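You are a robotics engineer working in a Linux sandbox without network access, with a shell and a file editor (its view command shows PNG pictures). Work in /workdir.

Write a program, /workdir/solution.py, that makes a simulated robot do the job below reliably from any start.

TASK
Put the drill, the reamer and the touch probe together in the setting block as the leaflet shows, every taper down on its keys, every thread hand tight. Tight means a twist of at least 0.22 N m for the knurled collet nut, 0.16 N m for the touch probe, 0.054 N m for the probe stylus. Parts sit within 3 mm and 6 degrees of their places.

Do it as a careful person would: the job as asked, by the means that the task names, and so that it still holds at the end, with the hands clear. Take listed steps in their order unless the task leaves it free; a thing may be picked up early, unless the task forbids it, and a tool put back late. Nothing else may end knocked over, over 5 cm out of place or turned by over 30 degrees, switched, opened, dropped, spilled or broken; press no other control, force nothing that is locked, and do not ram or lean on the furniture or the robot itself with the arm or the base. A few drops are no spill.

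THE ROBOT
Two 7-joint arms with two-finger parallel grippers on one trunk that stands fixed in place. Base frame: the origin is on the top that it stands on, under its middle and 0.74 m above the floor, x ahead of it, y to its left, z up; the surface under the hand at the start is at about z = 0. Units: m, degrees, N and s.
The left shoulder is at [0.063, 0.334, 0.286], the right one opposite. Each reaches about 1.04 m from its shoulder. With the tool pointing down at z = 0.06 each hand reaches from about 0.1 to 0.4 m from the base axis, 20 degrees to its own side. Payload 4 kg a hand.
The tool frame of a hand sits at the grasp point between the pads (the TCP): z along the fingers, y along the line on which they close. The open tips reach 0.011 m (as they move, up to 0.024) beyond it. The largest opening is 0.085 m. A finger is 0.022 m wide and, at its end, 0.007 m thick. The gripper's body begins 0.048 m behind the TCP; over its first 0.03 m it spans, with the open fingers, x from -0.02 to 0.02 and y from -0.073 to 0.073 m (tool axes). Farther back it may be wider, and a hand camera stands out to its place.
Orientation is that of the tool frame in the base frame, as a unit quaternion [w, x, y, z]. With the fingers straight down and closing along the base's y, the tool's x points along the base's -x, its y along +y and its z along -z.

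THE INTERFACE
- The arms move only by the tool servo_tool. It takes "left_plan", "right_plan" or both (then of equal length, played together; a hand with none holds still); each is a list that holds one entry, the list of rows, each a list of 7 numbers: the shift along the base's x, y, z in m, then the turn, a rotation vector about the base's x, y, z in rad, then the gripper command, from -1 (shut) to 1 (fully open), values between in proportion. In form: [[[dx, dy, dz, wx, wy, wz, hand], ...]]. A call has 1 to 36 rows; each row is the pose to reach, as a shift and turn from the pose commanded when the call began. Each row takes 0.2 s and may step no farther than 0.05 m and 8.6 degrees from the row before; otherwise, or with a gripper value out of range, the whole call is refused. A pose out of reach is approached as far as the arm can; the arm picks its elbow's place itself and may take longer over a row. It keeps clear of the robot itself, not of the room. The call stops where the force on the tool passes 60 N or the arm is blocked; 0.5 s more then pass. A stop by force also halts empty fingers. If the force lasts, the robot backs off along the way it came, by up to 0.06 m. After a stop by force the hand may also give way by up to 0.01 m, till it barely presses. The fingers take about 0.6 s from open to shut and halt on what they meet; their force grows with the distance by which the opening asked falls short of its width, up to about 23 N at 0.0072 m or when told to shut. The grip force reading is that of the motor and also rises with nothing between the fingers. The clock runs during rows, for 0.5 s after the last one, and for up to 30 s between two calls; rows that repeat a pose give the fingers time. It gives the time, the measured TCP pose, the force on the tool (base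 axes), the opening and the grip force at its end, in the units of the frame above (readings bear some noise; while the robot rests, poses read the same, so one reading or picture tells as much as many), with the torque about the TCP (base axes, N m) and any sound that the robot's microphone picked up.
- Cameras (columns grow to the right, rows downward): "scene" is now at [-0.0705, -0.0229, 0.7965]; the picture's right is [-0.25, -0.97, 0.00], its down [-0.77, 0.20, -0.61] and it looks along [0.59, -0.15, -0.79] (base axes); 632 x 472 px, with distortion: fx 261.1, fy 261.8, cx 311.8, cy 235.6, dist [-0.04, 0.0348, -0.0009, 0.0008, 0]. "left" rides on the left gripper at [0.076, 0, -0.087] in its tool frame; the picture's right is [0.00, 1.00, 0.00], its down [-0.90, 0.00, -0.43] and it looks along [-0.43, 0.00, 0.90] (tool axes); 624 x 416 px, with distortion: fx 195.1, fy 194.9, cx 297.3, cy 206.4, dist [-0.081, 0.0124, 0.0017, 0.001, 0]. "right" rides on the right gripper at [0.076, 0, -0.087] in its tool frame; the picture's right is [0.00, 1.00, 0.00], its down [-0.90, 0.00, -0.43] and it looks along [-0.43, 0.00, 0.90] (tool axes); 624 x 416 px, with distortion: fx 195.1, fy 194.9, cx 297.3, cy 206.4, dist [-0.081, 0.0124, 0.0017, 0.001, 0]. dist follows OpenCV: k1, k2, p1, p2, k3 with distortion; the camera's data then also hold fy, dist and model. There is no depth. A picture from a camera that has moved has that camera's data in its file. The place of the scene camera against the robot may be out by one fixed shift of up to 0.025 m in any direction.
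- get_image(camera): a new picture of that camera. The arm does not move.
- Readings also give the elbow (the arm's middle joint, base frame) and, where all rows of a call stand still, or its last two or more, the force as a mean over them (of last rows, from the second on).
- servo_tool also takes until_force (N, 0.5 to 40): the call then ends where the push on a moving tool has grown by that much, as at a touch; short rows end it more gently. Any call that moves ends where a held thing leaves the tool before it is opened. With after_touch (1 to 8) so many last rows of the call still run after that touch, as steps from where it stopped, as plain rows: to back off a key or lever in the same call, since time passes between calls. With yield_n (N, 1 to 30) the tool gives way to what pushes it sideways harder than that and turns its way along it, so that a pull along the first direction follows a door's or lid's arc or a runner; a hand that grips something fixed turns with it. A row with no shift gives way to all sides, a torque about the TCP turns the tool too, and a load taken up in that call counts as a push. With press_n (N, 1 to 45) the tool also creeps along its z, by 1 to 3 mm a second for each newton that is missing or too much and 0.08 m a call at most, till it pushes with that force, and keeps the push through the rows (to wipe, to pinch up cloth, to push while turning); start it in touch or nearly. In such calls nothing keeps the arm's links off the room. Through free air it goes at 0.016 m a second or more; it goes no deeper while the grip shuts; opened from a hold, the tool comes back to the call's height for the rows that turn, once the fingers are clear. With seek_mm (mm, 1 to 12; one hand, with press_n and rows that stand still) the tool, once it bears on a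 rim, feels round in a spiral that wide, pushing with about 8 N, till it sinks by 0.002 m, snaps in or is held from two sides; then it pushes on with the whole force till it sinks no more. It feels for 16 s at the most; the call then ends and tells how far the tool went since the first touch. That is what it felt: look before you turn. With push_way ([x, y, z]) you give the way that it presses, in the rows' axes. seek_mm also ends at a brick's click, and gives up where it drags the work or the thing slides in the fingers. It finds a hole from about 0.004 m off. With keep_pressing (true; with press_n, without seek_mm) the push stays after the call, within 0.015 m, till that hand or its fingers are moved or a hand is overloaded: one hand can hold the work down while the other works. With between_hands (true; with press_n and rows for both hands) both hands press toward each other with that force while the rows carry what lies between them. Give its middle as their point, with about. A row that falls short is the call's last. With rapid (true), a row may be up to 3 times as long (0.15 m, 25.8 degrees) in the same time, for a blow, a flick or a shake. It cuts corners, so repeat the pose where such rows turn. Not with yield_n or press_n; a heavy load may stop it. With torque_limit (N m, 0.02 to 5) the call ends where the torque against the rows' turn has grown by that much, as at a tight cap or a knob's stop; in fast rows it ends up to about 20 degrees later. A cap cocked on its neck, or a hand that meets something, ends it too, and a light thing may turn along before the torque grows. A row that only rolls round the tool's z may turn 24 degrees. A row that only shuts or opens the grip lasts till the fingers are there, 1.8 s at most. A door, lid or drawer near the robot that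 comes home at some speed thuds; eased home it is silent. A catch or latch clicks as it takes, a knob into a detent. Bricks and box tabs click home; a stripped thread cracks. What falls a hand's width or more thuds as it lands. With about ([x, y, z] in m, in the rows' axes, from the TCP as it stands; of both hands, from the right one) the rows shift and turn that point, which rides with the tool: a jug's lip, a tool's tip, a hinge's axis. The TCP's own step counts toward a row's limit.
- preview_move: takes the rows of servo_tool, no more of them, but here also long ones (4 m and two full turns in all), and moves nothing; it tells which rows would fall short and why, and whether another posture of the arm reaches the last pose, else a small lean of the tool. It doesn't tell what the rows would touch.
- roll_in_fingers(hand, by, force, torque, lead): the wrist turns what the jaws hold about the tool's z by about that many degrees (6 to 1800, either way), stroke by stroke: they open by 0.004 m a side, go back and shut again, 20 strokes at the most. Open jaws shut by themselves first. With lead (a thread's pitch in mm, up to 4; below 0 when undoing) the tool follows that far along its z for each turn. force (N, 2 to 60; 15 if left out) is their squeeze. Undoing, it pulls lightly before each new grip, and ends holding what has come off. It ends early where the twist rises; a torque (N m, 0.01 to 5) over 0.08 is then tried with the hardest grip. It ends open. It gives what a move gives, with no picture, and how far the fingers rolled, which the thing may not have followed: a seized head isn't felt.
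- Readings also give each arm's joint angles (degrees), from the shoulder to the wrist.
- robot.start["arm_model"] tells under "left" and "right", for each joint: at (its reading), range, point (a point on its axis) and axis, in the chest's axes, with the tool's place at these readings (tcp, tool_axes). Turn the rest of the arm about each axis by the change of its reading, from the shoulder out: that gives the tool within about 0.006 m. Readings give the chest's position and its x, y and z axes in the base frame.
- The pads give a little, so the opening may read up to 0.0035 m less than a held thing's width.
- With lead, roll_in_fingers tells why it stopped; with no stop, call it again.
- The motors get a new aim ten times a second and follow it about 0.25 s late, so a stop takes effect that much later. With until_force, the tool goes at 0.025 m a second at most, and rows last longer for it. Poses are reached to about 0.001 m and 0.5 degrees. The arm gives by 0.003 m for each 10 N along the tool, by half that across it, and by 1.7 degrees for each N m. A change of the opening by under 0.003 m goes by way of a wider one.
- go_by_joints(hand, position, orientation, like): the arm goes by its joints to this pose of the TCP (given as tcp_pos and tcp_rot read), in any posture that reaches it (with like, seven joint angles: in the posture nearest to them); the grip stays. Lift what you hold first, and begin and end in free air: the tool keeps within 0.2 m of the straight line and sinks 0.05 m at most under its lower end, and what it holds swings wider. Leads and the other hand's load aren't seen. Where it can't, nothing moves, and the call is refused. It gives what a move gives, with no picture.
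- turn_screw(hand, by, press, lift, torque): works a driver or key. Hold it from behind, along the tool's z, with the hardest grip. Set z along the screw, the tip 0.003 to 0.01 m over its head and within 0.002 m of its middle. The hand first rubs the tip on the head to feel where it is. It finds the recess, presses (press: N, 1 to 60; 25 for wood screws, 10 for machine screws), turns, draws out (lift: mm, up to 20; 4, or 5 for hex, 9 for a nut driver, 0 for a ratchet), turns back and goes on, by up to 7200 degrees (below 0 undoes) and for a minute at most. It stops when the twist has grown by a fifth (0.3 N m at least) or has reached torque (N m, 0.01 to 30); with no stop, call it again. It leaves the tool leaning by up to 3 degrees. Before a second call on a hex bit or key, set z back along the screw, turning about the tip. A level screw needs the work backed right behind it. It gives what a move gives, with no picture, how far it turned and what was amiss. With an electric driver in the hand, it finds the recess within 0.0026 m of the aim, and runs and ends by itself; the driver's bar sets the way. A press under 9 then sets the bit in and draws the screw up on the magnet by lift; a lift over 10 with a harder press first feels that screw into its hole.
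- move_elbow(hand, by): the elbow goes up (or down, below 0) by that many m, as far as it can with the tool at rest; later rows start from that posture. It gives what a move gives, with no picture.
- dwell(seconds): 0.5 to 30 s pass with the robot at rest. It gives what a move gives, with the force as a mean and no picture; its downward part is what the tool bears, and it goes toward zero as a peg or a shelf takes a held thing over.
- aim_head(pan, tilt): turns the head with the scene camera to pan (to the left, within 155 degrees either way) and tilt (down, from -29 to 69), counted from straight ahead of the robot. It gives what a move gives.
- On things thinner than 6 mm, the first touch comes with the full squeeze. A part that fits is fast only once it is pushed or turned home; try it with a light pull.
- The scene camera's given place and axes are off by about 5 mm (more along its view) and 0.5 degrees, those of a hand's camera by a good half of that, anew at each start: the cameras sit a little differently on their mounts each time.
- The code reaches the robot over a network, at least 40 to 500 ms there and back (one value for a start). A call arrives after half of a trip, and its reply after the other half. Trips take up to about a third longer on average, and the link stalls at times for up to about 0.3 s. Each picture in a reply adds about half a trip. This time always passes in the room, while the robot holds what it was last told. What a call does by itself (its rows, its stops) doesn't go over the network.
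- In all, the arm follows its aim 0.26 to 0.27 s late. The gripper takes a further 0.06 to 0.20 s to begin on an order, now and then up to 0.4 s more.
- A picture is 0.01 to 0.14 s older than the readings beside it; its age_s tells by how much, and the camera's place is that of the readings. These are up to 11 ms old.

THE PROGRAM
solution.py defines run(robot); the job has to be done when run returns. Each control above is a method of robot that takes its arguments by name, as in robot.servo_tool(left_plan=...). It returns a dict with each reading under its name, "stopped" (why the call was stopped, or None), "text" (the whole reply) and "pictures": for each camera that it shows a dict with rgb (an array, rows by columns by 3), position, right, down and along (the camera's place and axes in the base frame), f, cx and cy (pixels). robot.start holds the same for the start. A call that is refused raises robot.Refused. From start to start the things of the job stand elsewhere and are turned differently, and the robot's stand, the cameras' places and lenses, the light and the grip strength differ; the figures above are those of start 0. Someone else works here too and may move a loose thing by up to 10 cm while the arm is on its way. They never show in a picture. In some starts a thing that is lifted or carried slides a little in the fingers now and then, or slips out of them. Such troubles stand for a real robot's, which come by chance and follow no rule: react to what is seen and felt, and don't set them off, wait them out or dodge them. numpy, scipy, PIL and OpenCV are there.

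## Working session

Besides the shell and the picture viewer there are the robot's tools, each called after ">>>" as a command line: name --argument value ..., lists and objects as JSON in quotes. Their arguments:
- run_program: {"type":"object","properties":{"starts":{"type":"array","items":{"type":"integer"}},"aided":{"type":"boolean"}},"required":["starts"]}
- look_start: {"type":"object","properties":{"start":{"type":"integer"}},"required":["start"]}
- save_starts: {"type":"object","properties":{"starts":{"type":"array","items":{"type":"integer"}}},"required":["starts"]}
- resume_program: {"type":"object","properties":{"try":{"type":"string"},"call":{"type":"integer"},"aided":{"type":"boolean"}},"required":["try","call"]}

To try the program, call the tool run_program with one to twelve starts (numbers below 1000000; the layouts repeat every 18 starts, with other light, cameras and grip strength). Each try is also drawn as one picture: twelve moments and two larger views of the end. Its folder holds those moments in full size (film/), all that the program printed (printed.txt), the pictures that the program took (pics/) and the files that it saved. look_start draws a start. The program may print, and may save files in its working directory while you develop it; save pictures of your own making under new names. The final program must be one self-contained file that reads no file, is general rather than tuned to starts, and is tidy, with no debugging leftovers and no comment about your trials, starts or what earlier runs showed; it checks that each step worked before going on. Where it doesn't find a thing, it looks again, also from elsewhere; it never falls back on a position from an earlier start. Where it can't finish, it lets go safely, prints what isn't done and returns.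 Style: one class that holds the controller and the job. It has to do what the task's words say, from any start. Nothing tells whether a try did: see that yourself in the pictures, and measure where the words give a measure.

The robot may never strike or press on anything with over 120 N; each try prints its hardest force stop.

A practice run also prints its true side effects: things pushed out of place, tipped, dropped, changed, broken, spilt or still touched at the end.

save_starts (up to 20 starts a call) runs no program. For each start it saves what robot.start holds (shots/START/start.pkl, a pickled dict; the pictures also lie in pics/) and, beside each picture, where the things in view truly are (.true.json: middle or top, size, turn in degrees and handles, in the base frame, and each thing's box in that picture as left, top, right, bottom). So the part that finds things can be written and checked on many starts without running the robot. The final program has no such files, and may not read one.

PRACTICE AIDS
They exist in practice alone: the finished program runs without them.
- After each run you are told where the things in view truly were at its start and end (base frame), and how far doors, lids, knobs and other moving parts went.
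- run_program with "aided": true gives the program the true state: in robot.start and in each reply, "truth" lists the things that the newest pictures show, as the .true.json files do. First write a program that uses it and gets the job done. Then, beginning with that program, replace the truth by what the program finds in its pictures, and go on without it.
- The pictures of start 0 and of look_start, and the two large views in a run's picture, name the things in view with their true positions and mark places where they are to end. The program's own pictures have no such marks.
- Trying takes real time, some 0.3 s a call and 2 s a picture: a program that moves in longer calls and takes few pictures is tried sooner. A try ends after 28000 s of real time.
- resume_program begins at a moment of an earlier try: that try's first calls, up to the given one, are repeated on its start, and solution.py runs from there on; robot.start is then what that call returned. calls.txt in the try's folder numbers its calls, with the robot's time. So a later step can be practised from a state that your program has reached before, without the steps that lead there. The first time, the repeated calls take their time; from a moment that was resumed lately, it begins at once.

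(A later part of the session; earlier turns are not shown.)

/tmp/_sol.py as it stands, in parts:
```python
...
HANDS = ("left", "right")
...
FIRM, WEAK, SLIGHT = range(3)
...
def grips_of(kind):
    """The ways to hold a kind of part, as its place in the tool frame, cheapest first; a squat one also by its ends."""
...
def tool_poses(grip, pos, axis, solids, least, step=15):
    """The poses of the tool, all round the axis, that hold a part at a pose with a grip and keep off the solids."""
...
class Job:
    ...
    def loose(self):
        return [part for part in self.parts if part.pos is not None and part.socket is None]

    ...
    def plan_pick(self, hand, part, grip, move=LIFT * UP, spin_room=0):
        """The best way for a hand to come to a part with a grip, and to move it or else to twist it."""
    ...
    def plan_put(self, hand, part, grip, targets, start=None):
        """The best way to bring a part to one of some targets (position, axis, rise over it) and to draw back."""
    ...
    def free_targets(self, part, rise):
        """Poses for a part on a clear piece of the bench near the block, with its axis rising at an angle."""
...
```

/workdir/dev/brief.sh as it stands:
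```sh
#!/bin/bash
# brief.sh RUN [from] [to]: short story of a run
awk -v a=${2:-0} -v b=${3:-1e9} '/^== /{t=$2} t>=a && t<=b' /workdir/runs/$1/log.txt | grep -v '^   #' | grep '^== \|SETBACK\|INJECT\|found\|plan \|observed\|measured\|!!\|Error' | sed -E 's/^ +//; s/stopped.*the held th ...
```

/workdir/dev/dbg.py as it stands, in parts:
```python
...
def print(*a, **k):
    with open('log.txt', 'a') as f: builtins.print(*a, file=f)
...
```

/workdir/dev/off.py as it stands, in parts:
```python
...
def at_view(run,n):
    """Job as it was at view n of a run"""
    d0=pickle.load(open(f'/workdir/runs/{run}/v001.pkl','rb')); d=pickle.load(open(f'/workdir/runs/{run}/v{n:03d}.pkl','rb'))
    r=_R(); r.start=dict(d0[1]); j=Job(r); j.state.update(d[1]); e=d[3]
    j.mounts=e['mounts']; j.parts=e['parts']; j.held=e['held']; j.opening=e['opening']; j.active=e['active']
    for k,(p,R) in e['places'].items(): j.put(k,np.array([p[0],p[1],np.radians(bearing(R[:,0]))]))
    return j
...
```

>>> run_program --starts '[0,2,3,6,7,8,10,12]' --aided true

```text
start 0: the program ran to its end; ended at 2067 s after 911 calls; force stops 0; side effects: none; picture: runs/029_start0/film.png
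truly, at the start (base frame, m): collet chuck middle [0.302, -0.032, 0.023], turned -89.0 degrees; collet middle [0.289, -0.275, 0.017], turned -30.0 degrees; collet chuck middle [0.231, -0.124, 0.035], turned -29.0 degrees; collet middle [0.176, 0.132, 0.017], turned -177.0 degrees; twist drill middle [0.543, -0.413, 0.049], turned -40.0 degrees; reamer middle [0.505, -0.459, 0.042], turned -40.0 degrees; probe shank middle [0.39, -0.055, 0.018], turned -174.0 degrees; knurled collet nut middle [0.191, -0.261, 0.014], turned -123.0 degrees; knurled collet nut middle [0.274, -0.391, 0.014], turned -159.0 degrees; touch probe middle [0.176, -0.41, 0.021], turned -66.0 degrees; probe stylus middle [0.466, -0.505, 0.043], turned -40.0 degrees; tool board middle [0.505, -0.459, 0.011], turned -40.0 degrees; leaflet middle [0.741, -0.239, 0.133], turned -46.0 degrees; taper carrier middle [0.141, -0.064, 0.037], turned -45.0 degrees
truly, at the end (base frame, m): collet chuck middle [0.272, -0.152, 0.073], turned 135.0 degrees; collet middle [0.275, -0.336, 0.017], turned 98.0 degrees; collet chuck middle [0.343, -0.223, 0.073], turned -46.0 degrees; collet middle [0.272, -0.152, 0.125], turned 178.0 degrees; twist drill middle [0.543, -0.413, 0.049], turned -40.0 degrees; reamer middle [0.505, -0.459, 0.042], turned -40.0 degrees; probe shank middle [0.413, -0.294, 0.068], turned -46.0 degrees; knurled collet nut middle [0.364, -0.034, 0.014], turned -55.0 degrees; knurled collet nut middle [0.343, 0.158, 0.014], turned -148.0 degrees; touch probe middle [0.138, -0.309, 0.021], turned -64.0 degrees; probe stylus middle [0.466, -0.505, 0.043], turned -40.0 degrees
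done 4 cpu 469 setbacks 7 Not done (it does not come right): collet on socket 2, drill on socket 1, reamer on socket 2, nut on socket 1, nut on socket 2, probe on socket 3, stylus on socket 3.

start 2: the program ran to its end; ended at 1901 s after 687 calls; force stops 0; side effects: none; picture: runs/029_start2/film.png
truly, at the start (base frame, m): collet chuck middle [0.286, -0.015, 0.023], turned -168.0 degrees; collet middle [0.08, -0.201, 0.017], turned -78.0 degrees; collet chuck middle [0.45, -0.078, 0.023], turned 130.0 degrees; collet middle [0.391, 0.051, 0.017], turned 112.0 degrees; twist drill middle [0.572, -0.375, 0.049], turned -43.0 degrees; reamer middle [0.53, -0.419, 0.042], turned -43.0 degrees; probe shank middle [0.381, -0.093, 0.018], turned -70.0 degrees; knurled collet nut middle [0.332, -0.274, 0.014], turned 128.0 degrees; knurled collet nut middle [0.389, -0.35, 0.014], turned 171.0 degrees; touch probe middle [0.318, -0.485, 0.021], turned -48.0 degrees; probe stylus middle [0.489, -0.463, 0.043], turned -43.0 degrees; leaflet middle [0.763, -0.218, 0.133], turned -47.0 degrees; tool board middle [0.53, -0.419, 0.011], turned -43.0 degrees
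truly, at the end (base frame, m): collet chuck middle [0.378, -0.187, 0.073], turned 135.0 degrees; collet middle [0.378, -0.187, 0.125], turned -51.0 degrees; collet chuck middle [0.308, -0.117, 0.073], turned 137.0 degrees; collet middle [0.308, -0.116, 0.125], turned 99.0 degrees; twist drill middle [0.308, -0.116, 0.153], turned 16.0 degrees; reamer middle [0.378, -0.187, 0.146], turned -131.0 degrees; probe shank middle [0.449, -0.258, 0.068], turned -47.0 degrees; knurled collet nut middle [0.378, -0.187, 0.133], turned 78.0 degrees; knurled collet nut middle [0.308, -0.117, 0.133], turned -171.0 degrees; touch probe middle [0.449, -0.258, 0.129], turned 24.0 degrees; probe stylus middle [0.449, -0.258, 0.172], turned 127.0 degrees
done 11 cpu 226 setbacks 4 All parts are seated and the threads are tight.

start 3: the program ran to its end; ended at 2201 s after 713 calls; force stops 0; side effects: none; picture: runs/029_start3/film.png
truly, at the start (base frame, m): collet chuck middle [0.069, -0.183, 0.023], turned 170.0 degrees; collet middle [0.492, -0.015, 0.017], turned 20.0 degrees; collet chuck middle [0.268, -0.255, 0.023], turned 87.0 degrees; collet middle [0.131, -0.292, 0.017], turned 32.0 degrees; twist drill middle [0.581, -0.378, 0.049], turned -39.0 degrees; reamer middle [0.544, -0.424, 0.042], turned -39.0 degrees; probe shank middle [0.294, 0.214, 0.019], turned -26.0 degrees; knurled collet nut middle [0.408, -0.09, 0.014], turned -73.0 degrees; knurled collet nut middle [0.502, -0.188, 0.014], turned -132.0 degrees; touch probe middle [0.261, -0.3, 0.021], turned -116.0 degrees; probe stylus middle [0.506, -0.471, 0.043], turned -39.0 degrees; tool board middle [0.544, -0.424, 0.011], turned -39.0 degrees; taper carrier middle [0.198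, 0.051, 0.037], turned -55.0 degrees
truly, at the end (base frame, m): collet chuck middle [0.307, -0.116, 0.073], turned 134.0 degrees; collet middle [0.307, -0.117, 0.125], turned 32.0 degrees; collet chuck middle [0.379, -0.188, 0.073], turned 136.0 degrees; twist drill middle [0.307, -0.117, 0.153], turned 33.0 degrees; reamer middle [0.379, -0.188, 0.146], turned -11.0 degrees; probe shank middle [0.449, -0.258, 0.068], turned 134.0 degrees; knurled collet nut middle [0.307, -0.116, 0.133], turned -116.0 degrees; knurled collet nut middle [0.379, -0.188, 0.133], turned -153.0 degrees; touch probe middle [0.449, -0.258, 0.129], turned -149.0 degrees; probe stylus middle [0.449, -0.258, 0.172], turned -157.0 degrees
done 11 cpu 224 setbacks 4 All parts are seated and the threads are tight.

start 6: the program ran to its end; ended at 1932 s after 838 calls; force stops 0; side effects: none; picture: runs/029_start6/film.png
truly, at the start (base frame, m): collet chuck middle [0.421, -0.126, 0.022], turned -56.0 degrees; collet middle [0.317, -0.303, 0.017], turned -2.0 degrees; collet chuck middle [0.447, -0.052, 0.023], turned -82.0 degrees; collet middle [0.311, -0.016, 0.017], turned -16.0 degrees; twist drill middle [0.608, -0.342, 0.049], turned -31.0 degrees; reamer middle [0.576, -0.393, 0.042], turned -31.0 degrees; probe shank middle [0.351, 0.071, 0.019], turned 125.0 degrees; knurled collet nut middle [0.498, -0.217, 0.014], turned -48.0 degrees; knurled collet nut middle [0.501, -0.537, 0.014], turned -96.0 degrees; touch probe middle [0.265, -0.265, 0.021], turned -165.0 degrees; probe stylus middle [0.545, -0.444, 0.043], turned -31.0 degrees; leaflet middle [0.73, -0.173, 0.133], turned -47.0 degrees; tool board middle [0.576, -0.393, 0.011],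 turned -31.0 degrees; taper carrier middle [0.191, -0.002, 0.037], turned -47.0 degrees
truly, at the end (base frame, m): collet chuck middle [0.308, -0.117, 0.073], turned 137.0 degrees; collet middle [0.308, -0.118, 0.125], turned -17.0 degrees; collet chuck middle [0.378, -0.188, 0.073], turned 137.0 degrees; collet middle [0.404, -0.042, 0.017], turned -106.0 degrees; twist drill middle [0.608, -0.342, 0.049], turned -31.0 degrees; reamer middle [0.576, -0.393, 0.042], turned -31.0 degrees; probe shank middle [0.449, -0.258, 0.068], turned 137.0 degrees; knurled collet nut middle [0.504, 0.066, 0.014], turned -76.0 degrees; knurled collet nut middle [0.501, -0.537, 0.014], turned -96.0 degrees; touch probe middle [0.314, -0.339, 0.021], turned -120.0 degrees; probe stylus middle [0.545, -0.444, 0.043], turned -31.0 degrees
done 4 cpu 428 setbacks 1 Not done (it does not come right): collet on socket 2, drill on socket 1, reamer on socket 2, nut on socket 1, nut on socket 2, probe on socket 3, stylus on socket 3.

start 7: the program ran to its end; ended at 2247 s after 839 calls; force stops 0; side effects: none; picture: runs/029_start7/film.png
truly, at the start (base frame, m): collet chuck middle [0.276, -0.049, 0.024], turned -122.0 degrees; collet middle [0.531, -0.216, 0.017], turned -141.0 degrees; collet chuck middle [0.232, -0.232, 0.02], turned 5.0 degrees; collet middle [0.206, -0.278, 0.011], turned -20.0 degrees; twist drill middle [0.596, -0.342, 0.049], turned -63.0 degrees; reamer middle [0.543, -0.369, 0.042], turned -63.0 degrees; probe shank middle [0.132, 0.064, 0.019], turned -15.0 degrees; knurled collet nut middle [0.374, -0.396, 0.014], turned -47.0 degrees; knurled collet nut middle [0.486, -0.048, 0.014], turned -144.0 degrees; touch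 probe middle [0.32, -0.332, 0.021], turned 171.0 degrees; probe stylus middle [0.489, -0.396, 0.043], turned -63.0 degrees; leaflet middle [0.737, -0.192, 0.133], turned -42.0 degrees; tool board middle [0.543, -0.369, 0.011], turned -63.0 degrees
truly, at the end (base frame, m): collet chuck middle [0.307, -0.117, 0.073], turned 137.0 degrees; collet middle [0.307, -0.117, 0.125], turned -110.0 degrees; collet chuck middle [0.379, -0.188, 0.073], turned -43.0 degrees; twist drill middle [0.596, -0.342, 0.049], turned -63.0 degrees; reamer middle [0.543, -0.369, 0.042], turned -63.0 degrees; probe shank middle [0.449, -0.258, 0.068], turned 136.0 degrees; knurled collet nut middle [0.374, -0.396, 0.014], turned -47.0 degrees; knurled collet nut middle [0.486, -0.048, 0.014], turned -144.0 degrees; touch probe middle [0.32, -0.332, 0.021], turned 171.0 degrees; probe stylus middle [0.489, -0.396, 0.043], turned -63.0 degrees
done 4 cpu 449 setbacks 8 Not done (the collet was not found): collet on socket 2, drill on socket 1, reamer on socket 2, nut on socket 1, nut on socket 2, probe on socket 3, stylus on socket 3.

start 8: the program ran to its end; ended at 2064 s after 709 calls; force stops 0; side effects: none; picture: runs/029_start8/film.png
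truly, at the start (base frame, m): collet chuck middle [0.368, -0.029, 0.023], turned 119.0 degrees; collet middle [0.483, -0.146, 0.017], turned -106.0 degrees; collet chuck middle [0.306, 0.095, 0.023], turned 138.0 degrees; collet middle [0.132, -0.209, 0.017], turned 85.0 degrees; twist drill middle [0.46, -0.356, 0.049], turned -43.0 degrees; reamer middle [0.419, -0.401, 0.042], turned -43.0 degrees; probe shank middle [0.123, 0.211, 0.019], turned 14.0 degrees; knurled collet nut middle [0.225, -0.282, 0.014], turned -156.0 degrees; knurled collet nut middle [0.065, -0.098, 0.014], turned -43.0 degrees; touch probe middle [0.242, -0.152, 0.021], turned -135.0 degrees; probe stylus middle [0.378, -0.445, 0.043], turned -43.0 degrees; tool board middle [0.419, -0.401, 0.011], turned -43.0 degrees; leaflet middle [0.685, -0.302, 0.133], turned -43.0 degrees
truly, at the end (base frame, m): collet chuck middle [0.385, 0.139, 0.02], turned -96.0 degrees; collet middle [0.483, -0.146, 0.017], turned -106.0 degrees; collet chuck middle [0.237, -0.046, 0.073], turned 137.0 degrees; collet middle [0.132, -0.209, 0.017], turned 85.0 degrees; twist drill middle [0.46, -0.356, 0.049], turned -43.0 degrees; reamer middle [0.419, -0.401, 0.042], turned -43.0 degrees; probe shank middle [-0.015, 0.057, 0.019], turned 52.0 degrees; knurled collet nut middle [0.225, -0.282, 0.014], turned -156.0 degrees; knurled collet nut middle [0.065, -0.098, 0.014], turned -43.0 degrees; touch probe middle [0.242, -0.155, 0.021], turned -132.0 degrees; probe stylus middle [0.378, -0.445, 0.043], turned -43.0 degrees
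done 1 cpu 456 setbacks 3 Not done (it does not come right): chuck on socket 2, shank on socket 3, collet on socket 1, collet on socket 2, drill on socket 1, reamer on socket 2, nut on socket 1, nut on socket 2, probe on socke

start 10: the program ran to its end; ended at 2262 s after 777 calls; force stops 0; side effects: none; picture: runs/029_start10/film.png
truly, at the start (base frame, m): collet chuck middle [0.375, -0.044, 0.021], turned -92.0 degrees; collet middle [0.383, 0.12, 0.017], turned 120.0 degrees; collet chuck middle [0.082, -0.162, 0.023], turned 51.0 degrees; collet middle [0.237, -0.328, 0.017], turned 36.0 degrees; twist drill middle [0.596, -0.315, 0.049], turned -55.0 degrees; reamer middle [0.547, -0.35, 0.042], turned -55.0 degrees; probe shank middle [0.454, -0.051, 0.019], turned -141.0 degrees; knurled collet nut middle [0.313, -0.521, 0.014], turned 92.0 degrees; knurled collet nut middle [0.493, -0.207, 0.014], turned 69.0 degrees; touch probe middle [0.322, -0.229, 0.021], turned 41.0 degrees; probe stylus middle [0.497, -0.384, 0.043], turned -55.0 degrees; tool board middle [0.547, -0.35, 0.011], turned -55.0 degrees; taper carrier middle [0.177, -0.028, 0.037], turned -45.0 degrees
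truly, at the end (base frame, m): collet chuck middle [0.307, -0.117, 0.073], turned -45.0 degrees; collet middle [0.307, -0.117, 0.125], turned 105.0 degrees; collet chuck middle [0.378, -0.188, 0.073], turned -44.0 degrees; collet middle [0.378, -0.188, 0.125], turned 102.0 degrees; twist drill middle [0.62, 0.128, 0.005], turned 41.0 degrees; reamer middle [0.378, -0.188, 0.146], turned 41.0 degrees; probe shank middle [0.449, -0.258, 0.068], turned -45.0 degrees; knurled collet nut middle [0.313, -0.521, 0.014], turned 92.0 degrees; knurled collet nut middle [0.493, -0.207, 0.014], turned 69.0 degrees; touch probe middle [0.322, -0.229, 0.021], turned 41.0 degrees; probe stylus middle [0.497, -0.384, 0.043], turned -55.0 degrees
done 6 cpu 1565 setbacks 16 Not done (the drill cannot be gripped where it is): drill on socket 1, nut on socket 1, nut on socket 2, probe on socket 3, stylus on socket 3.

start 12: the program ran to its end; ended at 2759 s after 1077 calls; force stops 0; side effects: none; picture: runs/029_start12/film.png
truly, at the start (base frame, m): collet chuck middle [0.218, -0.125, 0.023], turned -173.0 degrees; collet middle [0.421, -0.368, 0.017], turned 139.0 degrees; collet chuck middle [0.077, -0.167, 0.023], turned -164.0 degrees; collet middle [0.404, -0.109, 0.017], turned -14.0 degrees; twist drill middle [0.619, -0.372, 0.049], turned -59.0 degrees; reamer middle [0.568, -0.403, 0.042], turned -59.0 degrees; probe shank middle [0.314, -0.052, 0.025], turned 141.0 degrees; knurled collet nut middle [0.266, -0.396, 0.014], turned 167.0 degrees; knurled collet nut middle [0.342, -0.254, 0.014], turned 79.0 degrees; touch probe middle [0.411, -0.01, 0.021], turned 48.0 degrees; probe stylus middle [0.516, -0.434, 0.043], turned -59.0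 degrees; tool board middle [0.568, -0.403, 0.011], turned -59.0 degrees
truly, at the end (base frame, m): collet chuck middle [0.307, -0.116, 0.073], turned -47.0 degrees; collet chuck middle [0.378, -0.187, 0.073], turned 133.0 degrees; collet middle [0.378, -0.187, 0.125], turned -50.0 degrees; twist drill middle [0.307, -0.116, 0.153], turned -17.0 degrees; reamer middle [0.379, -0.187, 0.146], turned -1.0 degrees; probe shank middle [0.449, -0.258, 0.068], turned 134.0 degrees; knurled collet nut middle [0.307, -0.116, 0.133], turned 130.0 degrees; knurled collet nut middle [0.378, -0.187, 0.133], turned 140.0 degrees; touch probe middle [0.449, -0.258, 0.129], turned -38.0 degrees; probe stylus middle [0.449, -0.258, 0.172], turned -117.0 degrees
done 11 cpu 302 setbacks 8 All parts are seated and the threads are tight.
```

```bash
cd /workdir/dev; for s in 6 0; do echo "--- $s"; ./brief.sh 029_start$s 500 | cut -c1-5000; done
```

```text
--- 6
@505;@521;meas collet 0.36 0.1075 err [-0,0,-0] 0/0;meas collet 0.28 0.1075 err [-0,0,-0] 0/0;@533;obs collet 0.27 err [0,-1,0] 180/180;plan collet right 160 0.02 3.9 0.045 0.3 pull;@575;obs collet 0.24 err [0,-1,0] 180/180;@587;obs nut 0.51 err [0,-1,-0] 0/0;plan nut right 0 0.016 0.0 0.063 1.9 aside;@653;obs nut 0.56 err [-0,-0,-0] 0/0;plan nut right 0 0.016 0.0 0.063 0.1 aside;@701;obs nut 0.53 err [-0,-0,-0] 0/0;plan nut right 0 0.016 0.0 0.063 0.2 aside;@747;obs nut 0.55 err [-0,-0,-0] 0/0;plan nut right 0 0.016 0.0 0.063 0.2 aside;@792;obs nut 0.54 err [-0,-0,-0] 0/0;plan nut right 0 0.016 0.0 0.063 0.2 aside;@835;obs nut 0.56 err [-0,-0,-0] 0/0;plan nut right 0 0.016 0.0 0.063 0.1 aside;@880;obs nut 0.57 err [0,-1,-0] 0/0;plan nut right 0 0.016 0.0 0.063 0.2 aside;@927;obs nut 0.55 err [-0,-1,-0] 0/0;plan nut right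 0 0.016 0.0 0.063 0.1 aside;@971;obs nut 0.52 err [-0,-0,-0] 0/0;plan nut right 0 0.016 0.0 0.063 0.2 aside;@1017;obs nut 0.54 err [-0,-0,-0] 0/0;plan nut right 0 0.016 0.0 0.063 0.2 aside;@1065;obs nut 0.59 err [-0,-0,-0] 0/0;plan nut right 0 0.016 0.0 0.063 0.1 aside;@1108;obs nut 0.53 err [-0,-0,-0] 0/0;plan nut right 0 0.016 0.0 0.063 0.2 aside;@1153;obs nut 0.57 err [-0,-0,-0] 0/0;plan nut right 0 0.016 0.0 0.063 0.1 aside;@1195;obs nut 0.53 err [0,-0,-0] 0/0;plan nut right 0 0.016 0.0 0.063 0.2 aside;@1239;obs nut 0.53 err [-0,-0,-0] 0/0;plan nut right 0 0.016 0.0 0.063 0.2 aside;@1283;obs nut 0.56 err [0,-0,-0] 0/0;plan nut right 0 0.016 0.0 0.063 0.1 aside;@1327;obs nut 0.53 err [-0,-0,-0] 0/0;plan nut right 0 0.016 0.0 0.063 0.2 aside;@1370;obs nut 0.49 err [-0,-0,-0] 0/0;plan nut right 0 0.016 0.0 0.063 0.2 aside;@1413;obs nut 0.56 err [-0,-0,-0] 0/0;plan nut right 0 0.016 0.0 0.063 0.2 aside;@1456;obs nut 0.47 err [-0,-0,-0] 0/0;plan nut right 0 0.016 0.0 0.063 0.3 aside;@1502;obs probe 0.38 err [-0,-0,0] 0/0;plan probe left 0 0.016 0.0 0.064 0.1 aside;@1573;obs probe 0.42 err [-0,-0,0] 0/0;plan probe left 0 0.016 0.0 0.064 0.5 aside;@1628;obs nut 0.59 err [-0,-0,-0] 0/0;plan nut left 0 0.016 0.0 0.063 0.8 aside;@1676;obs nut 0.54 err [0,-0,-0] 0/0;plan nut left 0 0.016 0.0 0.063 0.2 aside;@1725;obs nut 0.56 err [-0,-0,-0] 0/0;plan nut left 0 0.016 0.0 0.063 0.6 aside;@1772;obs nut 0.56 err [-0,-1,-0] 0/0;plan nut left 0 0.016 0.0 0.063 0.2 aside;@1818;obs nut 0.51 err [-0,-0,-0] 0/0;plan nut left 0 0.016 0.0 0.063 0.6 aside;@1868;obs nut 0.5 err [-0,-1,-0] 0/0;plan nut left 0 0.016 0.0 0.063 0.3 aside;@1917;
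--- 0
@511;! the collet has slipped out ;@511;found collet 0.17 err [3,-3,0] 83/83;obs collet 0.19 err [0,0,0] 82/83;plan collet right 75 0.0295 1.9 0.045 0.4 seat;@580;INJECT drop collet [ 0.276 -0.145  0.235] [0. 0. 1.];! injected ;@593;meas collet 0.04 0.104 err [22,69,104] 0/180;meas collet 0.03 0.104 err [22,69,104] 0/180;meas collet 0.01 0.104 err [22,69,104] 0/180;meas collet 0.08 0.104 err [93,-1,104] 0/180;meas collet 0.07 0.1045 err [93,-1,104] 0/180;meas collet 0.06 0.1045 err [93,-1,104] 0/180;meas collet 0.12 0.104 err [22,69,104] 0/180;meas collet 0.11 0.104 err [22,69,104] 0/180;meas collet 0.1 0.104 err [93,-1,104] 0/180;meas collet 0.13 0.104 err [93,-1,104] 0/180;meas collet 0.12 0.104 err [93,-1,104] 0/180;obs collet 0.22 err [-0,-0,0] 180/180;found collet 0.15 err [2,4,0] 84/84;plan collet left 160 0.02 3.9 0.045 2.0 pull;@980;obs collet 0.24 err [-0,-0,0] 83/84;plan collet left 60 0.0295 1.6 0.045 0.6 seat;@1010;@1034;meas collet 0.42 0.108 err [0,-0,0] 0/0;meas collet 0.31 0.108 err [0,-0,0] 0/0;@1060;meas collet 0.39 0.108 err [0,-0,0] 0/0;meas collet 0.29 0.108 err [0,-0,0] 0/0;@1072;obs collet 0.25 err [-0,-0,0] 180/180;@1089;obs collet 0.26 err [-0,-0,0] 180/180;plan collet left 160 0.02 3.9 0.045 0.5 pull;@1137;obs nut 0.5 at [273,-393,13] 0;plan nut left 20 0.016 1.3 0.063 0.2 aside;INJECT drop in lift nut;! injected ;@1170;found nut 0.48 at [274,-391,13] 0;obs nut 0.19 at [287,-416,13] 0;@1206;found nut 0.4 at [308,-458,13] 0;obs collet 0.2 at [281,-310,17] 180;plan collet left 160 0.02 3.9 0.045 0.4 pull;@1271;obs nut 0.55 err [-0,0,-0] 0/0;plan nut left 0 0.016 0.0 0.063 0.4 aside;@1317;obs probe 0.49 err [0,-0,0] 0/0;plan probe left 20 0.016 1.3 0.064 0.4 aside;INJECT drop probe [ 0.258 -0.339  0.145] [-0.03 -0.01  1.  ];! injected ;@1353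;obs nut 0.5 err [-0,0,-0] 0/0;plan nut left 20 0.016 1.3 0.063 0.2 aside;! the left arm SLIP;@1409;found nut 0.41 err [-0,-0,-0] 180/180;obs nut 0.44 err [0,-0,-0] 180/180;plan nut right 160 0.008 4.4 0.063 0.1 aside;! the nut has slipped out ;@1482;found nut 0.5 err [0,-0,-0] 180/180;obs nut 0.47 err [0,-0,-0] 180/180;plan nut right 160 0.008 4.4 0.063 0.5 aside;!! go_by_joints it found no way there; nothing moved;@1562;obs nut 0.44 err [0,-0,-0] 91/90;plan nut left 48 0.016 1.9 0.063 1.0 aside;@1641;obs nut 0.57 err [1,-0,-0] 0/0;plan nut left 0 0.016 0.0 0.063 0.3 aside;@1681;obs nut 0.43 err [0,-0,-0] 0/0;plan nut left 0 0.016 0.0 0.063 0.3 aside;@1723;obs nut 0.57 err [0,-0,-0] 0/0;plan nut left 0 0.016 0.0 0.063 0.3 aside;@1765;obs nut 0.51 err [0,-0,-0] 0/0;plan nut left 0 0.016 0.0 0.063 0.3 aside;@1808;obs nut 0.57 err [0,-0,-0] 0/0;plan nut left 0 0.016 0.0 0.063 0.3 aside;@1850;obs nut 0.45 err [0,0,-0] 0/0;plan nut left 0 0.016 0.0 0.063 0.2 aside;@1893;obs nut 0.57 err [1,-0,-0] 0/0;plan nut left 0 0.016 0.0 0.063 0.3 aside;@1932;obs nut 0.56 err [0,-0,-0] 0/0;plan nut left 0 0.016 0.0 0.063 0.3 aside;@1975;obs nut 0.5 err [0,-0,-0] 0/0;plan nut left 0 0.016 0.0 0.063 0.4 aside;@2018;obs nut 0.59 err [0,-0,-0] 0/0;plan nut left 0 0.016 0.0 0.063 0.3 aside;@2055;
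```

```bash
cd /workdir/dev; ./brief.sh 029_start6 0 540 | cut -c1-3000; echo; ./brief.sh 023_start6 0 900 | cut -c1-3000; echo; cat off.py; cat t33.py; grep -n "view \|^== \|plan \|observed" ../runs/029_start6/log.txt | sed -n '60,100p'
```

```text
@0;found chuck 0.28 err [0,-0,-0] 90/89;found chuck 0.27 err [-2,-0,1] 88/86;found nut 0.57 err [-0,-1,-0] 0/0;found nut 0.44 err [-0,-1,-0] 0/0;found probe 0.39 err [-0,-0,0] 0/0;found shank 0.16 err [-1,-1,0] 74/74;found collet 0.29 err [-0,-1,0] 0/0;found collet 0.23 err [-0,-1,0] 0/0;@90;obs chuck 0.24 err [-1,-1,0] 88/86;plan chuck right 55 0.012 0.0 0.066 1.8 seat;@148;@168;meas chuck 0.32 0.0835 err [0,0,-0] 0/0;@201;meas chuck 0.36 0.0765 err [-0,-0,-1] 0/0;@212;obs chuck 0.27 err [0,-0,-0] 90/89;plan chuck right 65 0.012 0.6 0.066 1.0 seat;@247;@269;meas chuck 0.4 0.0835 err [0,-0,-0] 0/0;meas chuck 0.39 0.084 err [0,-0,0] 0/0;@297;meas chuck 0.37 0.0775 err [0,-0,-0] 0/0;meas chuck 0.38 0.0775 err [0,-0,-0] 0/0;@310;obs shank 0.16 err [-0,-1,0] 74/74;plan shank right 65 0.012 0.6 0.066 0.4 seat;@341;!! go_by_joints it found no way there; nothing moved;@372;meas shank 0.25 0.0835 err [-1,0,-1] 0/0;meas shank 0.21 0.084 err [-1,0,-0] 0/0;@398;meas shank 0.24 0.077 err [-0,-0,-1] 0/0;meas shank 0.19 0.077 err [-0,-0,-1] 0/0;@411;obs collet 0.24 err [-0,-1,0] 0/0;plan collet right 0 0.03 0.0 0.045 0.2 seat;INJECT drop in lift collet;! injected ;@449;found collet 0.25 err [-0,-1,0] 180/180;obs collet 0.24 err [-0,-1,0] 0/0;plan collet right 0 0.03 0.0 0.045 1.3 seat;@505;@521;meas collet 0.36 0.1075 err [-0,0,-0] 0/0;meas collet 0.28 0.1075 err [-0,0,-0] 0/0;@533;obs collet 0.27 err [0,-1,0] 180/180;plan collet right 160 0.02 3.9 0.045 0.3 pull;

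@0;found chuck 0.28 err [0,-0,-0] 90/89;found chuck 0.27 err [-2,-0,0] 88/86;found nut 0.56 err [0,-1,-0] 0/0;found nut 0.41 err [-0,-0,-0] 0/0;found probe 0.39 err [-0,-0,0] 0/0;found shank 0.15 err [-1,-1,0] 74/74;found collet 0.29 err [-0,-1,0] 0/0;found collet 0.23 err [-0,-1,0] 0/0;@93;obs chuck 0.24 err [-1,-1,0] 88/86;plan chuck right 55 0.012 0.0 0.066 2.7 seat;INJECT slide chuck [ 0.0035 -0.     -0.0054];@150;@177;meas chuck 0.33 0.0835 err [-0,0,-0] 0/0;meas chuck 0.34 0.084 err [-0,0,0] 0/0;@211;meas chuck 0.36 0.0765 err [-0,-0,-1] 0/0;meas chuck 0.33 0.0765 err [-0,-0,-1] 0/0;@223;obs chuck 0.27 err [0,-0,-0] 90/89;plan chuck right 65 0.012 0.6 0.066 2.6 seat;INJECT slide chuck [ 0.0014  0.     -0.0031];@256;@277;meas chuck 0.21 0.0845 err [0,-2,0] 0/0;meas chuck 0.29 0.0825 err [0,-2,-1] 0/0;@305;meas chuck 0.35 0.0775 err [-0,-0,-0] 0/0;meas chuck 0.36 0.0775 err [-0,-0,-0] 0/0;@318;obs shank 0.16 err [-0,-1,0] 74/74;plan shank right 65 0.012 0.6 0.066 2.0 seat;INJECT slide shank [-0.0008  0.     -0.0052];@347;@373;meas shank 0.22 0.084 err [-0,-0,-0] 0/0;@404;meas shank 0.22 0.0775 err [-0,-0,-1] 0/0;meas shank 0.19 0.0775 err [-0,-0,-1] 0/0;@418;obs collet 0.25 err [-0,-1,0] 0/0;plan collet right 0 0.03 0.0 0.045 0.4 seat;INJECT slide collet [ 0.      0.     -0.0032];@445;@462;meas collet 0.32 0.108 err [0,-0,0] 0/0;meas collet 0.39 0.108 err [0,-0,0] 0/0;@471;obs collet 0.26 err [-0,-1,0] 0/0;plan collet right 0 0.03 0.0 0.045 1.7 seat;INJECT slide collet [-0.0015  0.     -0.0035];@499;@515;meas collet 0.28 0.1085 err [0,-1,0] 0/0;meas collet 0.29 0.108 err [0,-1,0] 0/0;@525;obs drill 0.61 err [-0,-0,-0] 0/0;plan drill right 0 0.07 0.0 0.03 0.5 seat;INJECT slide drill [ 0.0017  0.     -0.0065];@552;@569;meas drill 0.38 0.108 err [-0,-0,-0] 0/0;meas drill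 0.48 0.1075 err [-0,-0,-1] 0/0;@587;obs reamer 0.43 err [-0,0,-0] 0/0;plan reamer right 0 0.06 0.0 0.029 0.5 seat;INJECT slide reamer [ 0.     -0.     -0.0043];@615;@632;meas reamer 0.17 0.109 err [0,-0,1] 0/0;meas reamer 0.19 0.1095 err [0,-0,1] 0/0;@641;obs nut 0.52 err [-0,-0,-0] 0/0;plan nut right 0 0.016 0.0 0.063 0.6 seat;INJECT slide nut [ 0.      0.     -0.0026];@673;@789;meas nut 0.45 0.1185 err [0,-0,-1] 0/0;meas nut 0.43 0.119 err [0,-0,-0] 0/0;@798;obs nut 0.49 err [0,-1,-0] 0/0;plan nut right 20 0.016 1.3 0.063 2.3 seat;INJECT slide nut [ 0.0022 -0.     -0.0059];@829;@865;meas nut 0.45 0.124 err [-0,-1,-0] 0/0;meas nut 0.44 0.124 err [-0,-1,-0] 0/0;

"""offline helpers: from off import *"""
import sys,time,os; sys.path.insert(0,'/workdir/dev')
from vlib import load,sheet,pickle,json,glob
for f in ('a_geom.py','b_parts.py','d_vision.py','c_motion.py','f_sight.py','g_job.py'):
    if os.path.exists('/workdir/dev/'+f): pass
_src=''.join(open('/workdir/dev/'+f).read() for f in ('a_geom.py','b_parts.py','d_vision.py','c_motion.py','f_sight.py','g_job.py') if os.path.exists('/workdir/dev/'+f))
open('/tmp/_sol.py','w').write(_src); exec(compile(_src,'/tmp/_sol.py','exec'))
np.set_printoptions(precision=4, suppress=True, linewidth=200)
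_d=open('/workdir/dev/dbg.py').read(); exec(_d[_d.index('_NAMES='):])
def show(view,s=1):
    return cv2.resize(np.uint8(view.rgb[:,:,::-1]),None,fx=s,fy=s,interpolation=cv2.INTER_CUBIC)
def dots(im,view,P,col=(0,255,0),s=1,r=1):
    uv,d=project(view,np.asarray(P).reshape(-1,3))
    for (u,v) in (uv[d>0.01]+0.5)*s-0.5:
        if abs(u)<1e4 and abs(v)<1e4: cv2.circle(im,(int(u*16),int(v*16)),int(r*16),col,-1,cv2.LINE_AA,4)
def outline(view,kind,pos,axis,n=160):
    sight=view.eye-pos-middle_of(kind)*axis; side=unit(np.cross(axis,sight)+1e-9); F=np.stack([np.cross(side,axis),side,axis],-1)
    p=round_pattern(kind,np.round(angle_between(axis,sight)),round(norm(sight),2),n); return pos+p.points@F.T
def zoom(view,P,half,size,draw=()):
    uv,d=project(view,np.asarray(P,float)); s=size/(2*half/d*view.lens[0,0]); M=np.array([[s,0,size/2-s*uv[0]],[0,s,size/2-s*uv[1]]])
    im=cv2.warpAffine(np.uint8(view.rgb[:,:,::-1]),M,(size,size),flags=cv2.INTER_CUBIC)
    for Q,col in draw:
        for u,v in project(view,Q)[0]@M[:,:2].T+M[:,2]:
            if abs(u)<1e4 and abs(v)<1e4: cv2.circle(im,(int(u*16),int(v*16)),12,col,-1,cv2.LINE_AA,4)
    return im
def quat(q): return Rotation.from_quat([*q[1:],q[0]]).as_matrix()
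class _R: pass
def replay(run,upto=99,calibrated=True):
    """Job + views from the dumps of a run"""
    n=int(run.split('start')[1]); fs=sorted(glob.glob(f'/workdir/runs/{run}/v*.pkl'))[:upto]
    ds=[pickle.load(open(f,'rb')) for f in fs]
    r=_R(); r.start=dict(ds[0][1]); r.start['pictures']={d[2]:d[0] for d in ds[:3]}
    j=Job(r); views=[j.view_of(d[2],d[0]) for d in ds[:3]]; j.find_block(views); truth={}
    views=[]
    for d in ds:
        j.state.update(d[1])
        if d[2]!='scene': views.append(j.view_of(d[2],d[0]))
        for t in d[1].get('truth',[]): truth[(t['name'],round(t['centre'][0],2),round(t['centre'][1],2))]=t
    j.state['truth']=list(truth.values())
    return j,views,list(truth.values())
NAMES={'chuck':'collet chuck','shank':'probe shank','collet':'collet','nut':'knurled collet nut','probe':'touch probe','drill':'twist drill','reamer':'reamer','stylus':'probe stylus'}
def err(kind,pos,axis,truth):
    m=pos+middle_of(kind)*axis
    ts=[t for t in truth if t['name']==NAMES[kind]]
    if not ts: return None
    t=min(ts,key=lambda t:norm(m-t['centre']))
    return ((m-t['centre'])*1000).round(1).tolist(), round(float(angle_between(axis,UP))),t['tilt']
def ready(run):
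    j,views,truth=replay(run)
    f=f'/tmp/{run}.cal'
    if not os.path.exists(f):
        j.find_fixtures(views); j.calibrate(views); j.find_fixtures(views,0.036); pickle.dump((j.places,j.mounts),open(f,'wb'))
    places,j.mounts=pickle.load(open(f,'rb'))
    for k,(p,R) in places.items(): j.put(k,np.array([p[0],p[1],np.radians(bearing(R[:,0]))]))
    for v in views: mount(v,j.mounts[v.camera]); paint(v,j.work,j.things())
    j.focus(views)
    return j,views,truth
def true_fit(j,views,t):
    kind=[k for k in NAMES if NAMES[k]==t['name']][0]
    if t['tilt']<3: return kind,np.array(t['centre'])-middle_of(kind)*UP,UP
    axes=turn(UP,np.arange(0,360,5))@turn(Y,t['tilt']-90)@X; pos=np.array(t['centre'])-middle_of(kind)*axes
    i=np.argmax(merit(part_sums(kind,views,pos,axes,1,160),1,.3))
    return kind,*fit_loose(kind,views,pos[i],axes[i],0.002,(1,1,0,0,0,0))

RUNS=['016_start0','016_start4','016_start7','016_start9']+['017_start%d'%n for n in (1,2,3,5,6,8,10,11)]
def at_view(run,n):
    """Job as it was at view n of a run"""
    d0=pickle.load(open(f'/workdir/runs/{run}/v001.pkl','rb')); d=pickle.load(open(f'/workdir/runs/{run}/v{n:03d}.pkl','rb'))
    r=_R(); r.start=dict(d0[1]); j=Job(r); j.state.update(d[1]); e=d[3]
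    j.mounts=e['mounts']; j.parts=e['parts']; j.held=e['held']; j.opening=e['opening']; j.active=e['active']
    for k,(p,R) in e['places'].items(): j.put(k,np.array([p[0],p[1],np.radians(bearing(R[:,0]))]))
    return j
def get_view(j,run,n):
    d=pickle.load(open(f'/workdir/runs/{run}/v{n:03d}.pkl','rb')); old=dict(j.state); j.state.update(d[1]); v=j.view_of(d[2],d[0]); v.truth=d[1].get('truth',[]); v.state=d[1]; j.state=old; return v
def layout(n):
    """Job with all parts known, right after exploring"""
    f=f'/tmp/layout{n}.pkl'
    if not os.path.exists(f):
        run=[r for r in RUNS if r.endswith(f'start{n}')]
        if run:
            j,views,truth=ready(run[0]); j.parts=pickle.load(open(f'/tmp/{run[0]}.parts','rb'))
        else:
            for run in sorted(glob.glob(f'/workdir/runs/*_start{n}'))[::-1]:
                L=open(run+'/log.txt').read() if os.path.exists(run+'/log.txt') else ''
                if '\n== ' in L: break
            k=int(L[L.index('\n== '):].split('view ')[1].split()[0]); j=at_view(os.path.basename(run),k)
        pickle.dump((j.robot.start,j.state,j.places,[(p.kind,p.pos,p.axis) for p in j.parts]),open(f,'wb'))
    start,state,places,parts=pickle.load(open(f,'rb'))
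    r=_R(); r.start=start; j=Job(r); j.state.update(state)
    for k,(p,R) in places.items(): j.put(k,np.array([p[0],p[1],np.radians(bearing(R[:,0]))]))
    for p,(k,pos,axis) in zip(j.parts,parts): assert p.kind==k; p.pos,p.axis=pos,axis
    return j
def displace(j,p,rng,far=0.1):
    m0=p.pos+middle_of(p.kind)*p.axis
    for _ in range(200):
        m=m0+heading(rng.uniform(0,360))*rng.uniform(0.05,far); rise=rng.choice([r for r in RESTS[p.kind]][:2] if p.kind in HOLDERS else RESTS[p.kind][:1])
        ax=UP if rise==90 else turn(UP,rng.uniform(0,360))@turn(Y,-rise)@X
        m[2]=sags(p.kind,ax).max(); pos=m-middle_of(p.kind)*ax
        feet=[rod(at_height(a.shoulder,0),a.shoulder,0.06) for a in j.arms.values()]
        if clearance(part_spheres(p.kind,pos,ax),j.things([p])+j.trunk+j.walls+feet)>0.002: p.pos,p.axis=pos,ax; return True
def inhand(runs):
    for run in runs:
        L=open(f'/workdir/runs/{run}/log.txt').read().split('\n')
        for n in [int(L[i-1].split()[1]) for i,l in enumerate(L) if 'in hand' in l and 'view' in L[i-1]]:
            j=at_view(run,n); yield run,n,j,j.active,j.held[j.active],get_view(j,run,n)
from off import *
def cases(run):
    L=open(f'/workdir/runs/{run}/log.txt').read().split('\n'); n=0; seen=[]
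    for l in L:
        if l.startswith('   view '): n=int(l.split()[1])
        if 'cannot be gripped' in l:
            kind=l.split()[2]; j=at_view(run,n); v=get_view(j,run,n)
            for p in j.loose():
                if p.kind==kind and not any(k==kind and norm(p.pos-q)<0.02 for k,q in seen):
                    seen.append((kind,p.pos)); yield n,j,p,v
if __name__=='__main__':
  ims=[]
  for run in sys.argv[1:]:
    for n,j,p,v in cases(run):
        R=j.places['block'][1]; m=p.pos+middle_of(p.kind)*p.axis
        print(run,n,p.kind,((m-j.work)@R).round(3),(p.axis@R).round(2),j.miss(p))
        im=zoom(v,m,0.11,300,[(outline(v,p.kind,p.pos,p.axis,60),(0,255,0))]); cv2.putText(im,f'{run[9:]} {n}',(4,16),0,0.5,(0,0,255),1); ims.append(im)
  sheet(ims,4,'a')
209:   view 41 right
213:== 341.7 2
218:   view 42 right
230:== 372.1 2
232:   view 43 right
235:   view 44 right
243:   view 45 right
248:== 398.1 2
250:   view 46 right
253:   view 47 right
255:== 411.4 3
258:   view 48 right
261:   view 49 right
262:   observed collet 0.24 err [-0.1, -1.5, 0.0] tilt 0/0
263:   plan collet right 0 0.03 0.0 0.045 0.2 plan_seat
266:   view 50 right
272:   view 51 right
281:== 449.1 3
285:   view 52 right
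287:   view 53 right
289:   view 54 right
291:   view 55 right
298:   view 56 right
301:   view 57 right
302:   review probe 0.41
303:   observed collet 0.24 err [-0.7, -1.6, 0.0] tilt 0/0
304:   plan collet right 0 0.03 0.0 0.045 1.3 plan_seat
307:   view 58 right
313:   view 59 right
317:== 505.4 3
319:   view 60 right
329:== 521.9 3
331:   view 61 right
335:   view 62 right
337:== 533.6 4
340:   view 63 right
342:   view 64 right
343:   observed collet 0.27 err [0.4, -1.2, 0.0] tilt 180/180
344:   plan collet right 160 0.02 3.9 0.045 0.3 plan_pull
347:   view 65 right
353:   view 66 right
```

```bash
cd /workdir/dev; sed -n '343,380p' ../runs/029_start6/log.txt | cut -c1-170; grep -l "collet.*180/180" ../runs/*/log.txt; cat > t36.py <<'E'
from off import *
for run,n in (('029_start6',64),('029_start6',70)):
    j=at_view(run,n)
    for p in j.loose():
        if p.kind=='collet':
            print(run,n,p.pos,p.axis)
            for g in grips_of('collet'):
                if g.hold<=WEAK:
                    for hand in HANDS:
                        pk=j.plan_pick(hand,p,g)
                        if pk:
                            print(hand,g.tilt,g.height,round(g.cost,1),g.hold,round(pk.cost,1),[bool(j.plan_put(hand,p,g,j.free_targets(p,r),pk.last)) for r in (90,0,7)],[sum(len(tool_poses(g,*t[:2],[],0.0005,45)[0]) for t in j.free_targets(p,r)) for r in (90,0,7)])
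E
python t36.py
```

```text
   observed collet 0.27 err [0.4, -1.2, 0.0] tilt 180/180
   plan collet right 160 0.02 3.9 0.045 0.3 plan_pull
   #242 t555.7 r 2r [0.0,0.0,0.0] 0d  -> [377.7,6.6,111.3] F[-0.8,0.2,0.6] Mz0.02 o44.9 
   #243 t558.7 r 11r [-31.3,23.7,-25.9] 60d  -> [345.7,30.6,85.4] F[-0.2,0.5,-0.2] Mz0.01 o44.9 
   view 65 right
   hover 0.27 0.24 1.0 [-0.2549 -0.0812  0.    ] err [0.1, -1.3, 0.0] tilt 180/180
   #245 t561.9 r 2r [8.6,-14.6,-45.1] 0d {'until_force': 8} -> [355.6,15.1,39.3] F[0.1,-0.2,0.3] Mz0.0 o44.9 
   #246 t563.1 r 2r [-0.1,-1.1,-5.6] 0d {'until_force': 8} -> [355.5,14.3,33.5] F[0.4,0.5,-0.4] Mz-0.01 o44.9 
   #247 t564.2 r 2r [0.9,-1.8,-4.5] 0d {'until_force': 8} -> [357.2,12.2,29.1] F[0.1,-0.3,-0.2] Mz0.01 o44.9 
   #248 t565.6 r 2r [0.0,0.0,0.0] 0d  -> [357.1,12.5,29.1] F[0.5,0.1,0.1] Mz-0.01 o23.1 
   view 66 right
   in hand collet 160 3.9 believed err [-1.1, 0.1, 0.4] tilt 180/180
   #250 t567.1 r 1r [0.0,0.0,2.0] 0d  -> [357.0,12.7,31.1] F[-0.1,-0.8,-0.4] Mz-0.05 o23.1 
   #251 t571.5 r 18r [46.8,-52.0,0.0] 0d {'until_force': 10} -> [403.2,-38.4,31.5] F[-0.1,-1.3,0.2] Mz-0.02 o23.1 
   #252 t572.4 r 1r [-0.0,-0.0,-2.0] 0d  -> [403.2,-39.0,29.9] F[-0.4,-0.3,-0.7] Mz-0.02 o23.1 
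   #253 t573.8 r 2r [0.0,0.0,0.0] 0d  -> [403.2,-39.1,30.1] F[-0.4,-0.2,-0.9] Mz-0.03 o39.3 
   #254 t575.3 r 4r [-10.3,17.6,56.4] 0d  -> [393.1,-20.8,86.9] F[0.9,-1.5,0.9] Mz-0.01 o39.3 
== 575.3 4
   #255 t582.3 r 7r [62.1,-52.8,7.1] 28d  -> [454.5,-72.7,94.3] F[-0.3,-0.8,-0.6] Mz0.02 o39.3 
   view 67 right
   #257 t587.1 r 17r [-31.4,39.2,17.1] 97d  -> [423.2,-34.1,110.1] F[-0.8,-0.4,-0.7] Mz0.02 o39.3 
   view 68 right
   observed collet 0.24 err [0.6, -1.2, 0.0] tilt 180/180
== 587.1 4
   #259 t609.7 r 13r [132.5,-185.3,-20.4] 69d  -> [557.8,-219.4,89.9] F[0.2,-0.3,-0.3] Mz0.0 o39.3 
   view 69 right
   #261 t620.7 r go_by_joints  -> [497.7,-198.0,107.2] F[0.1,-0.1,-0.2] Mz0.0 o39.3 
   view 70 right
   observed nut 0.51 err [0.6, -1.2, -0.5] tilt 0/0
   plan nut right 0 0.016 0.0 0.063 1.9 plan_aside
   #263 t624.3 r 2r [0.0,0.0,0.0] 0d  -> [497.6,-197.9,107.1] F[-0.5,0.3,-0.3] Mz-0.01 o63.2 
   #264 t626.5 r 7r [1.0,-20.3,-14.5] 36d  -> [499.1,-218.1,92.6] F[-0.7,0.1,0.0] Mz-0.02 o63.2 
   view 71 right
   hover 0.59 0.66 0.78 [-0.0574 -0.14    0.    ] err [0.5, -1.3, -0.5] tilt 0/0
   #266 t629.7 r 2r [-0.6,-0.2,-48.0] 0d {'until_force': 8} -> [498.0,-219.0,43.7] F[0.1,0.3,0.0] Mz-0.07 o63.2 
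   #267 t630.9 r 2r [0.5,0.7,-6.1] 0d {'until_force': 8} -> [498.6,-217.4,37.6] F[0.3,0.1,-0.6] Mz0.03 o63.2 
   #268 t632.1 r 2r [-0.1,-0.9,-5.0] 0d {'until_force': 8} -> [499.0,-218.8,32.7] F[0.4,0.3,0.1] Mz-0.02 o63.2 
   #269 t633.6 r 2r [0.0,0.0,0.0] 0d  -> [498.9,-218.8,32.6] F[-0.3,0.1,0.7] Mz0.0 o42.0 
../runs/022_start2/log.txt
../runs/023_start7/log.txt
../runs/024_start11/log.txt
../runs/024_start17/log.txt
../runs/029_start0/log.txt
../runs/029_start6/log.txt
029_start6 64 [0.3584 0.0079 0.034 ] [ 0.  0. -1.]
left 160 0.02 3.9 1 0.5 [False, False, False] [0, 0, 0]
right 160 0.02 3.9 1 0.3 [False, False, False] [0, 0, 0]
left 160 0.02 3.9 1 0.7 [False, False, False] [0, 0, 0]
right 160 0.02 3.9 1 0.4 [False, False, False] [0, 0, 0]
left 180 0.02 4.2 1 0.6 [False, False, False] [0, 0, 0]
right 180 0.02 4.2 1 0.2 [False, False, False] [0, 0, 0]
left 160 0.02 5.3 1 0.5 [False, False, False] [0, 0, 0]
right 160 0.02 5.3 1 0.3 [False, False, False] [0, 0, 0]
left 160 0.02 5.3 1 0.7 [False, False, False] [0, 0, 0]
right 160 0.02 5.3 1 0.5 [False, False, False] [0, 0, 0]
left 160 0.02 6.3 1 0.5 [False, False, False] [0, 0, 0]
right 160 0.02 6.3 1 0.3 [False, False, False] [0, 0, 0]
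left 160 0.02 6.3 1 0.7 [False, False, False] [0, 0, 0]
right 160 0.02 6.3 1 0.5 [False, False, False] [0, 0, 0]
left 160 0.02 7.1 1 0.5 [False, False, False] [0, 0, 0]
right 160 0.02 7.1 1 0.3 [False, False, False] [0, 0, 0]
left 160 0.02 7.1 1 0.7 [False, False, False] [0, 0, 0]
right 160 0.02 7.1 1 0.5 [False, False, False] [0, 0, 0]
029_start6 70 [ 0.4046 -0.0432  0.034 ] [ 0.  0. -1.]
left 160 0.02 3.9 1 0.5 [False, False, False] [0, 0, 0]
right 160 0.02 3.9 1 0.1 [False, False, False] [0, 0, 0]
left 160 0.02 3.9 1 0.6 [False, False, False] [0, 0, 0]
right 160 0.02 3.9 1 0.5 [False, False, False] [0, 0, 0]
left 180 0.02 4.2 1 0.5 [False, False, False] [0, 0, 0]
right 180 0.02 4.2 1 0.2 [False, False, False] [0, 0, 0]
left 160 0.02 5.3 1 0.5 [False, False, False] [0, 0, 0]
right 160 0.02 5.3 1 0.1 [False, False, False] [0, 0, 0]
left 160 0.02 5.3 1 0.6 [False, False, False] [0, 0, 0]
right 160 0.02 5.3 1 0.5 [False, False, False] [0, 0, 0]
left 160 0.02 6.3 1 0.5 [False, False, False] [0, 0, 0]
right 160 0.02 6.3 1 0.1 [False, False, False] [0, 0, 0]
left 160 0.02 6.3 1 0.6 [False, False, False] [0, 0, 0]
right 160 0.02 6.3 1 0.5 [False, False, False] [0, 0, 0]
left 160 0.02 7.1 1 0.5 [False, False, False] [0, 0, 0]
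right 160 0.02 7.1 1 0.1 [False, False, False] [0, 0, 0]
left 160 0.02 7.1 1 0.7 [False, False, False] [0, 0, 0]
right 160 0.02 7.1 1 0.5 [False, False, False] [0, 0, 0]
```

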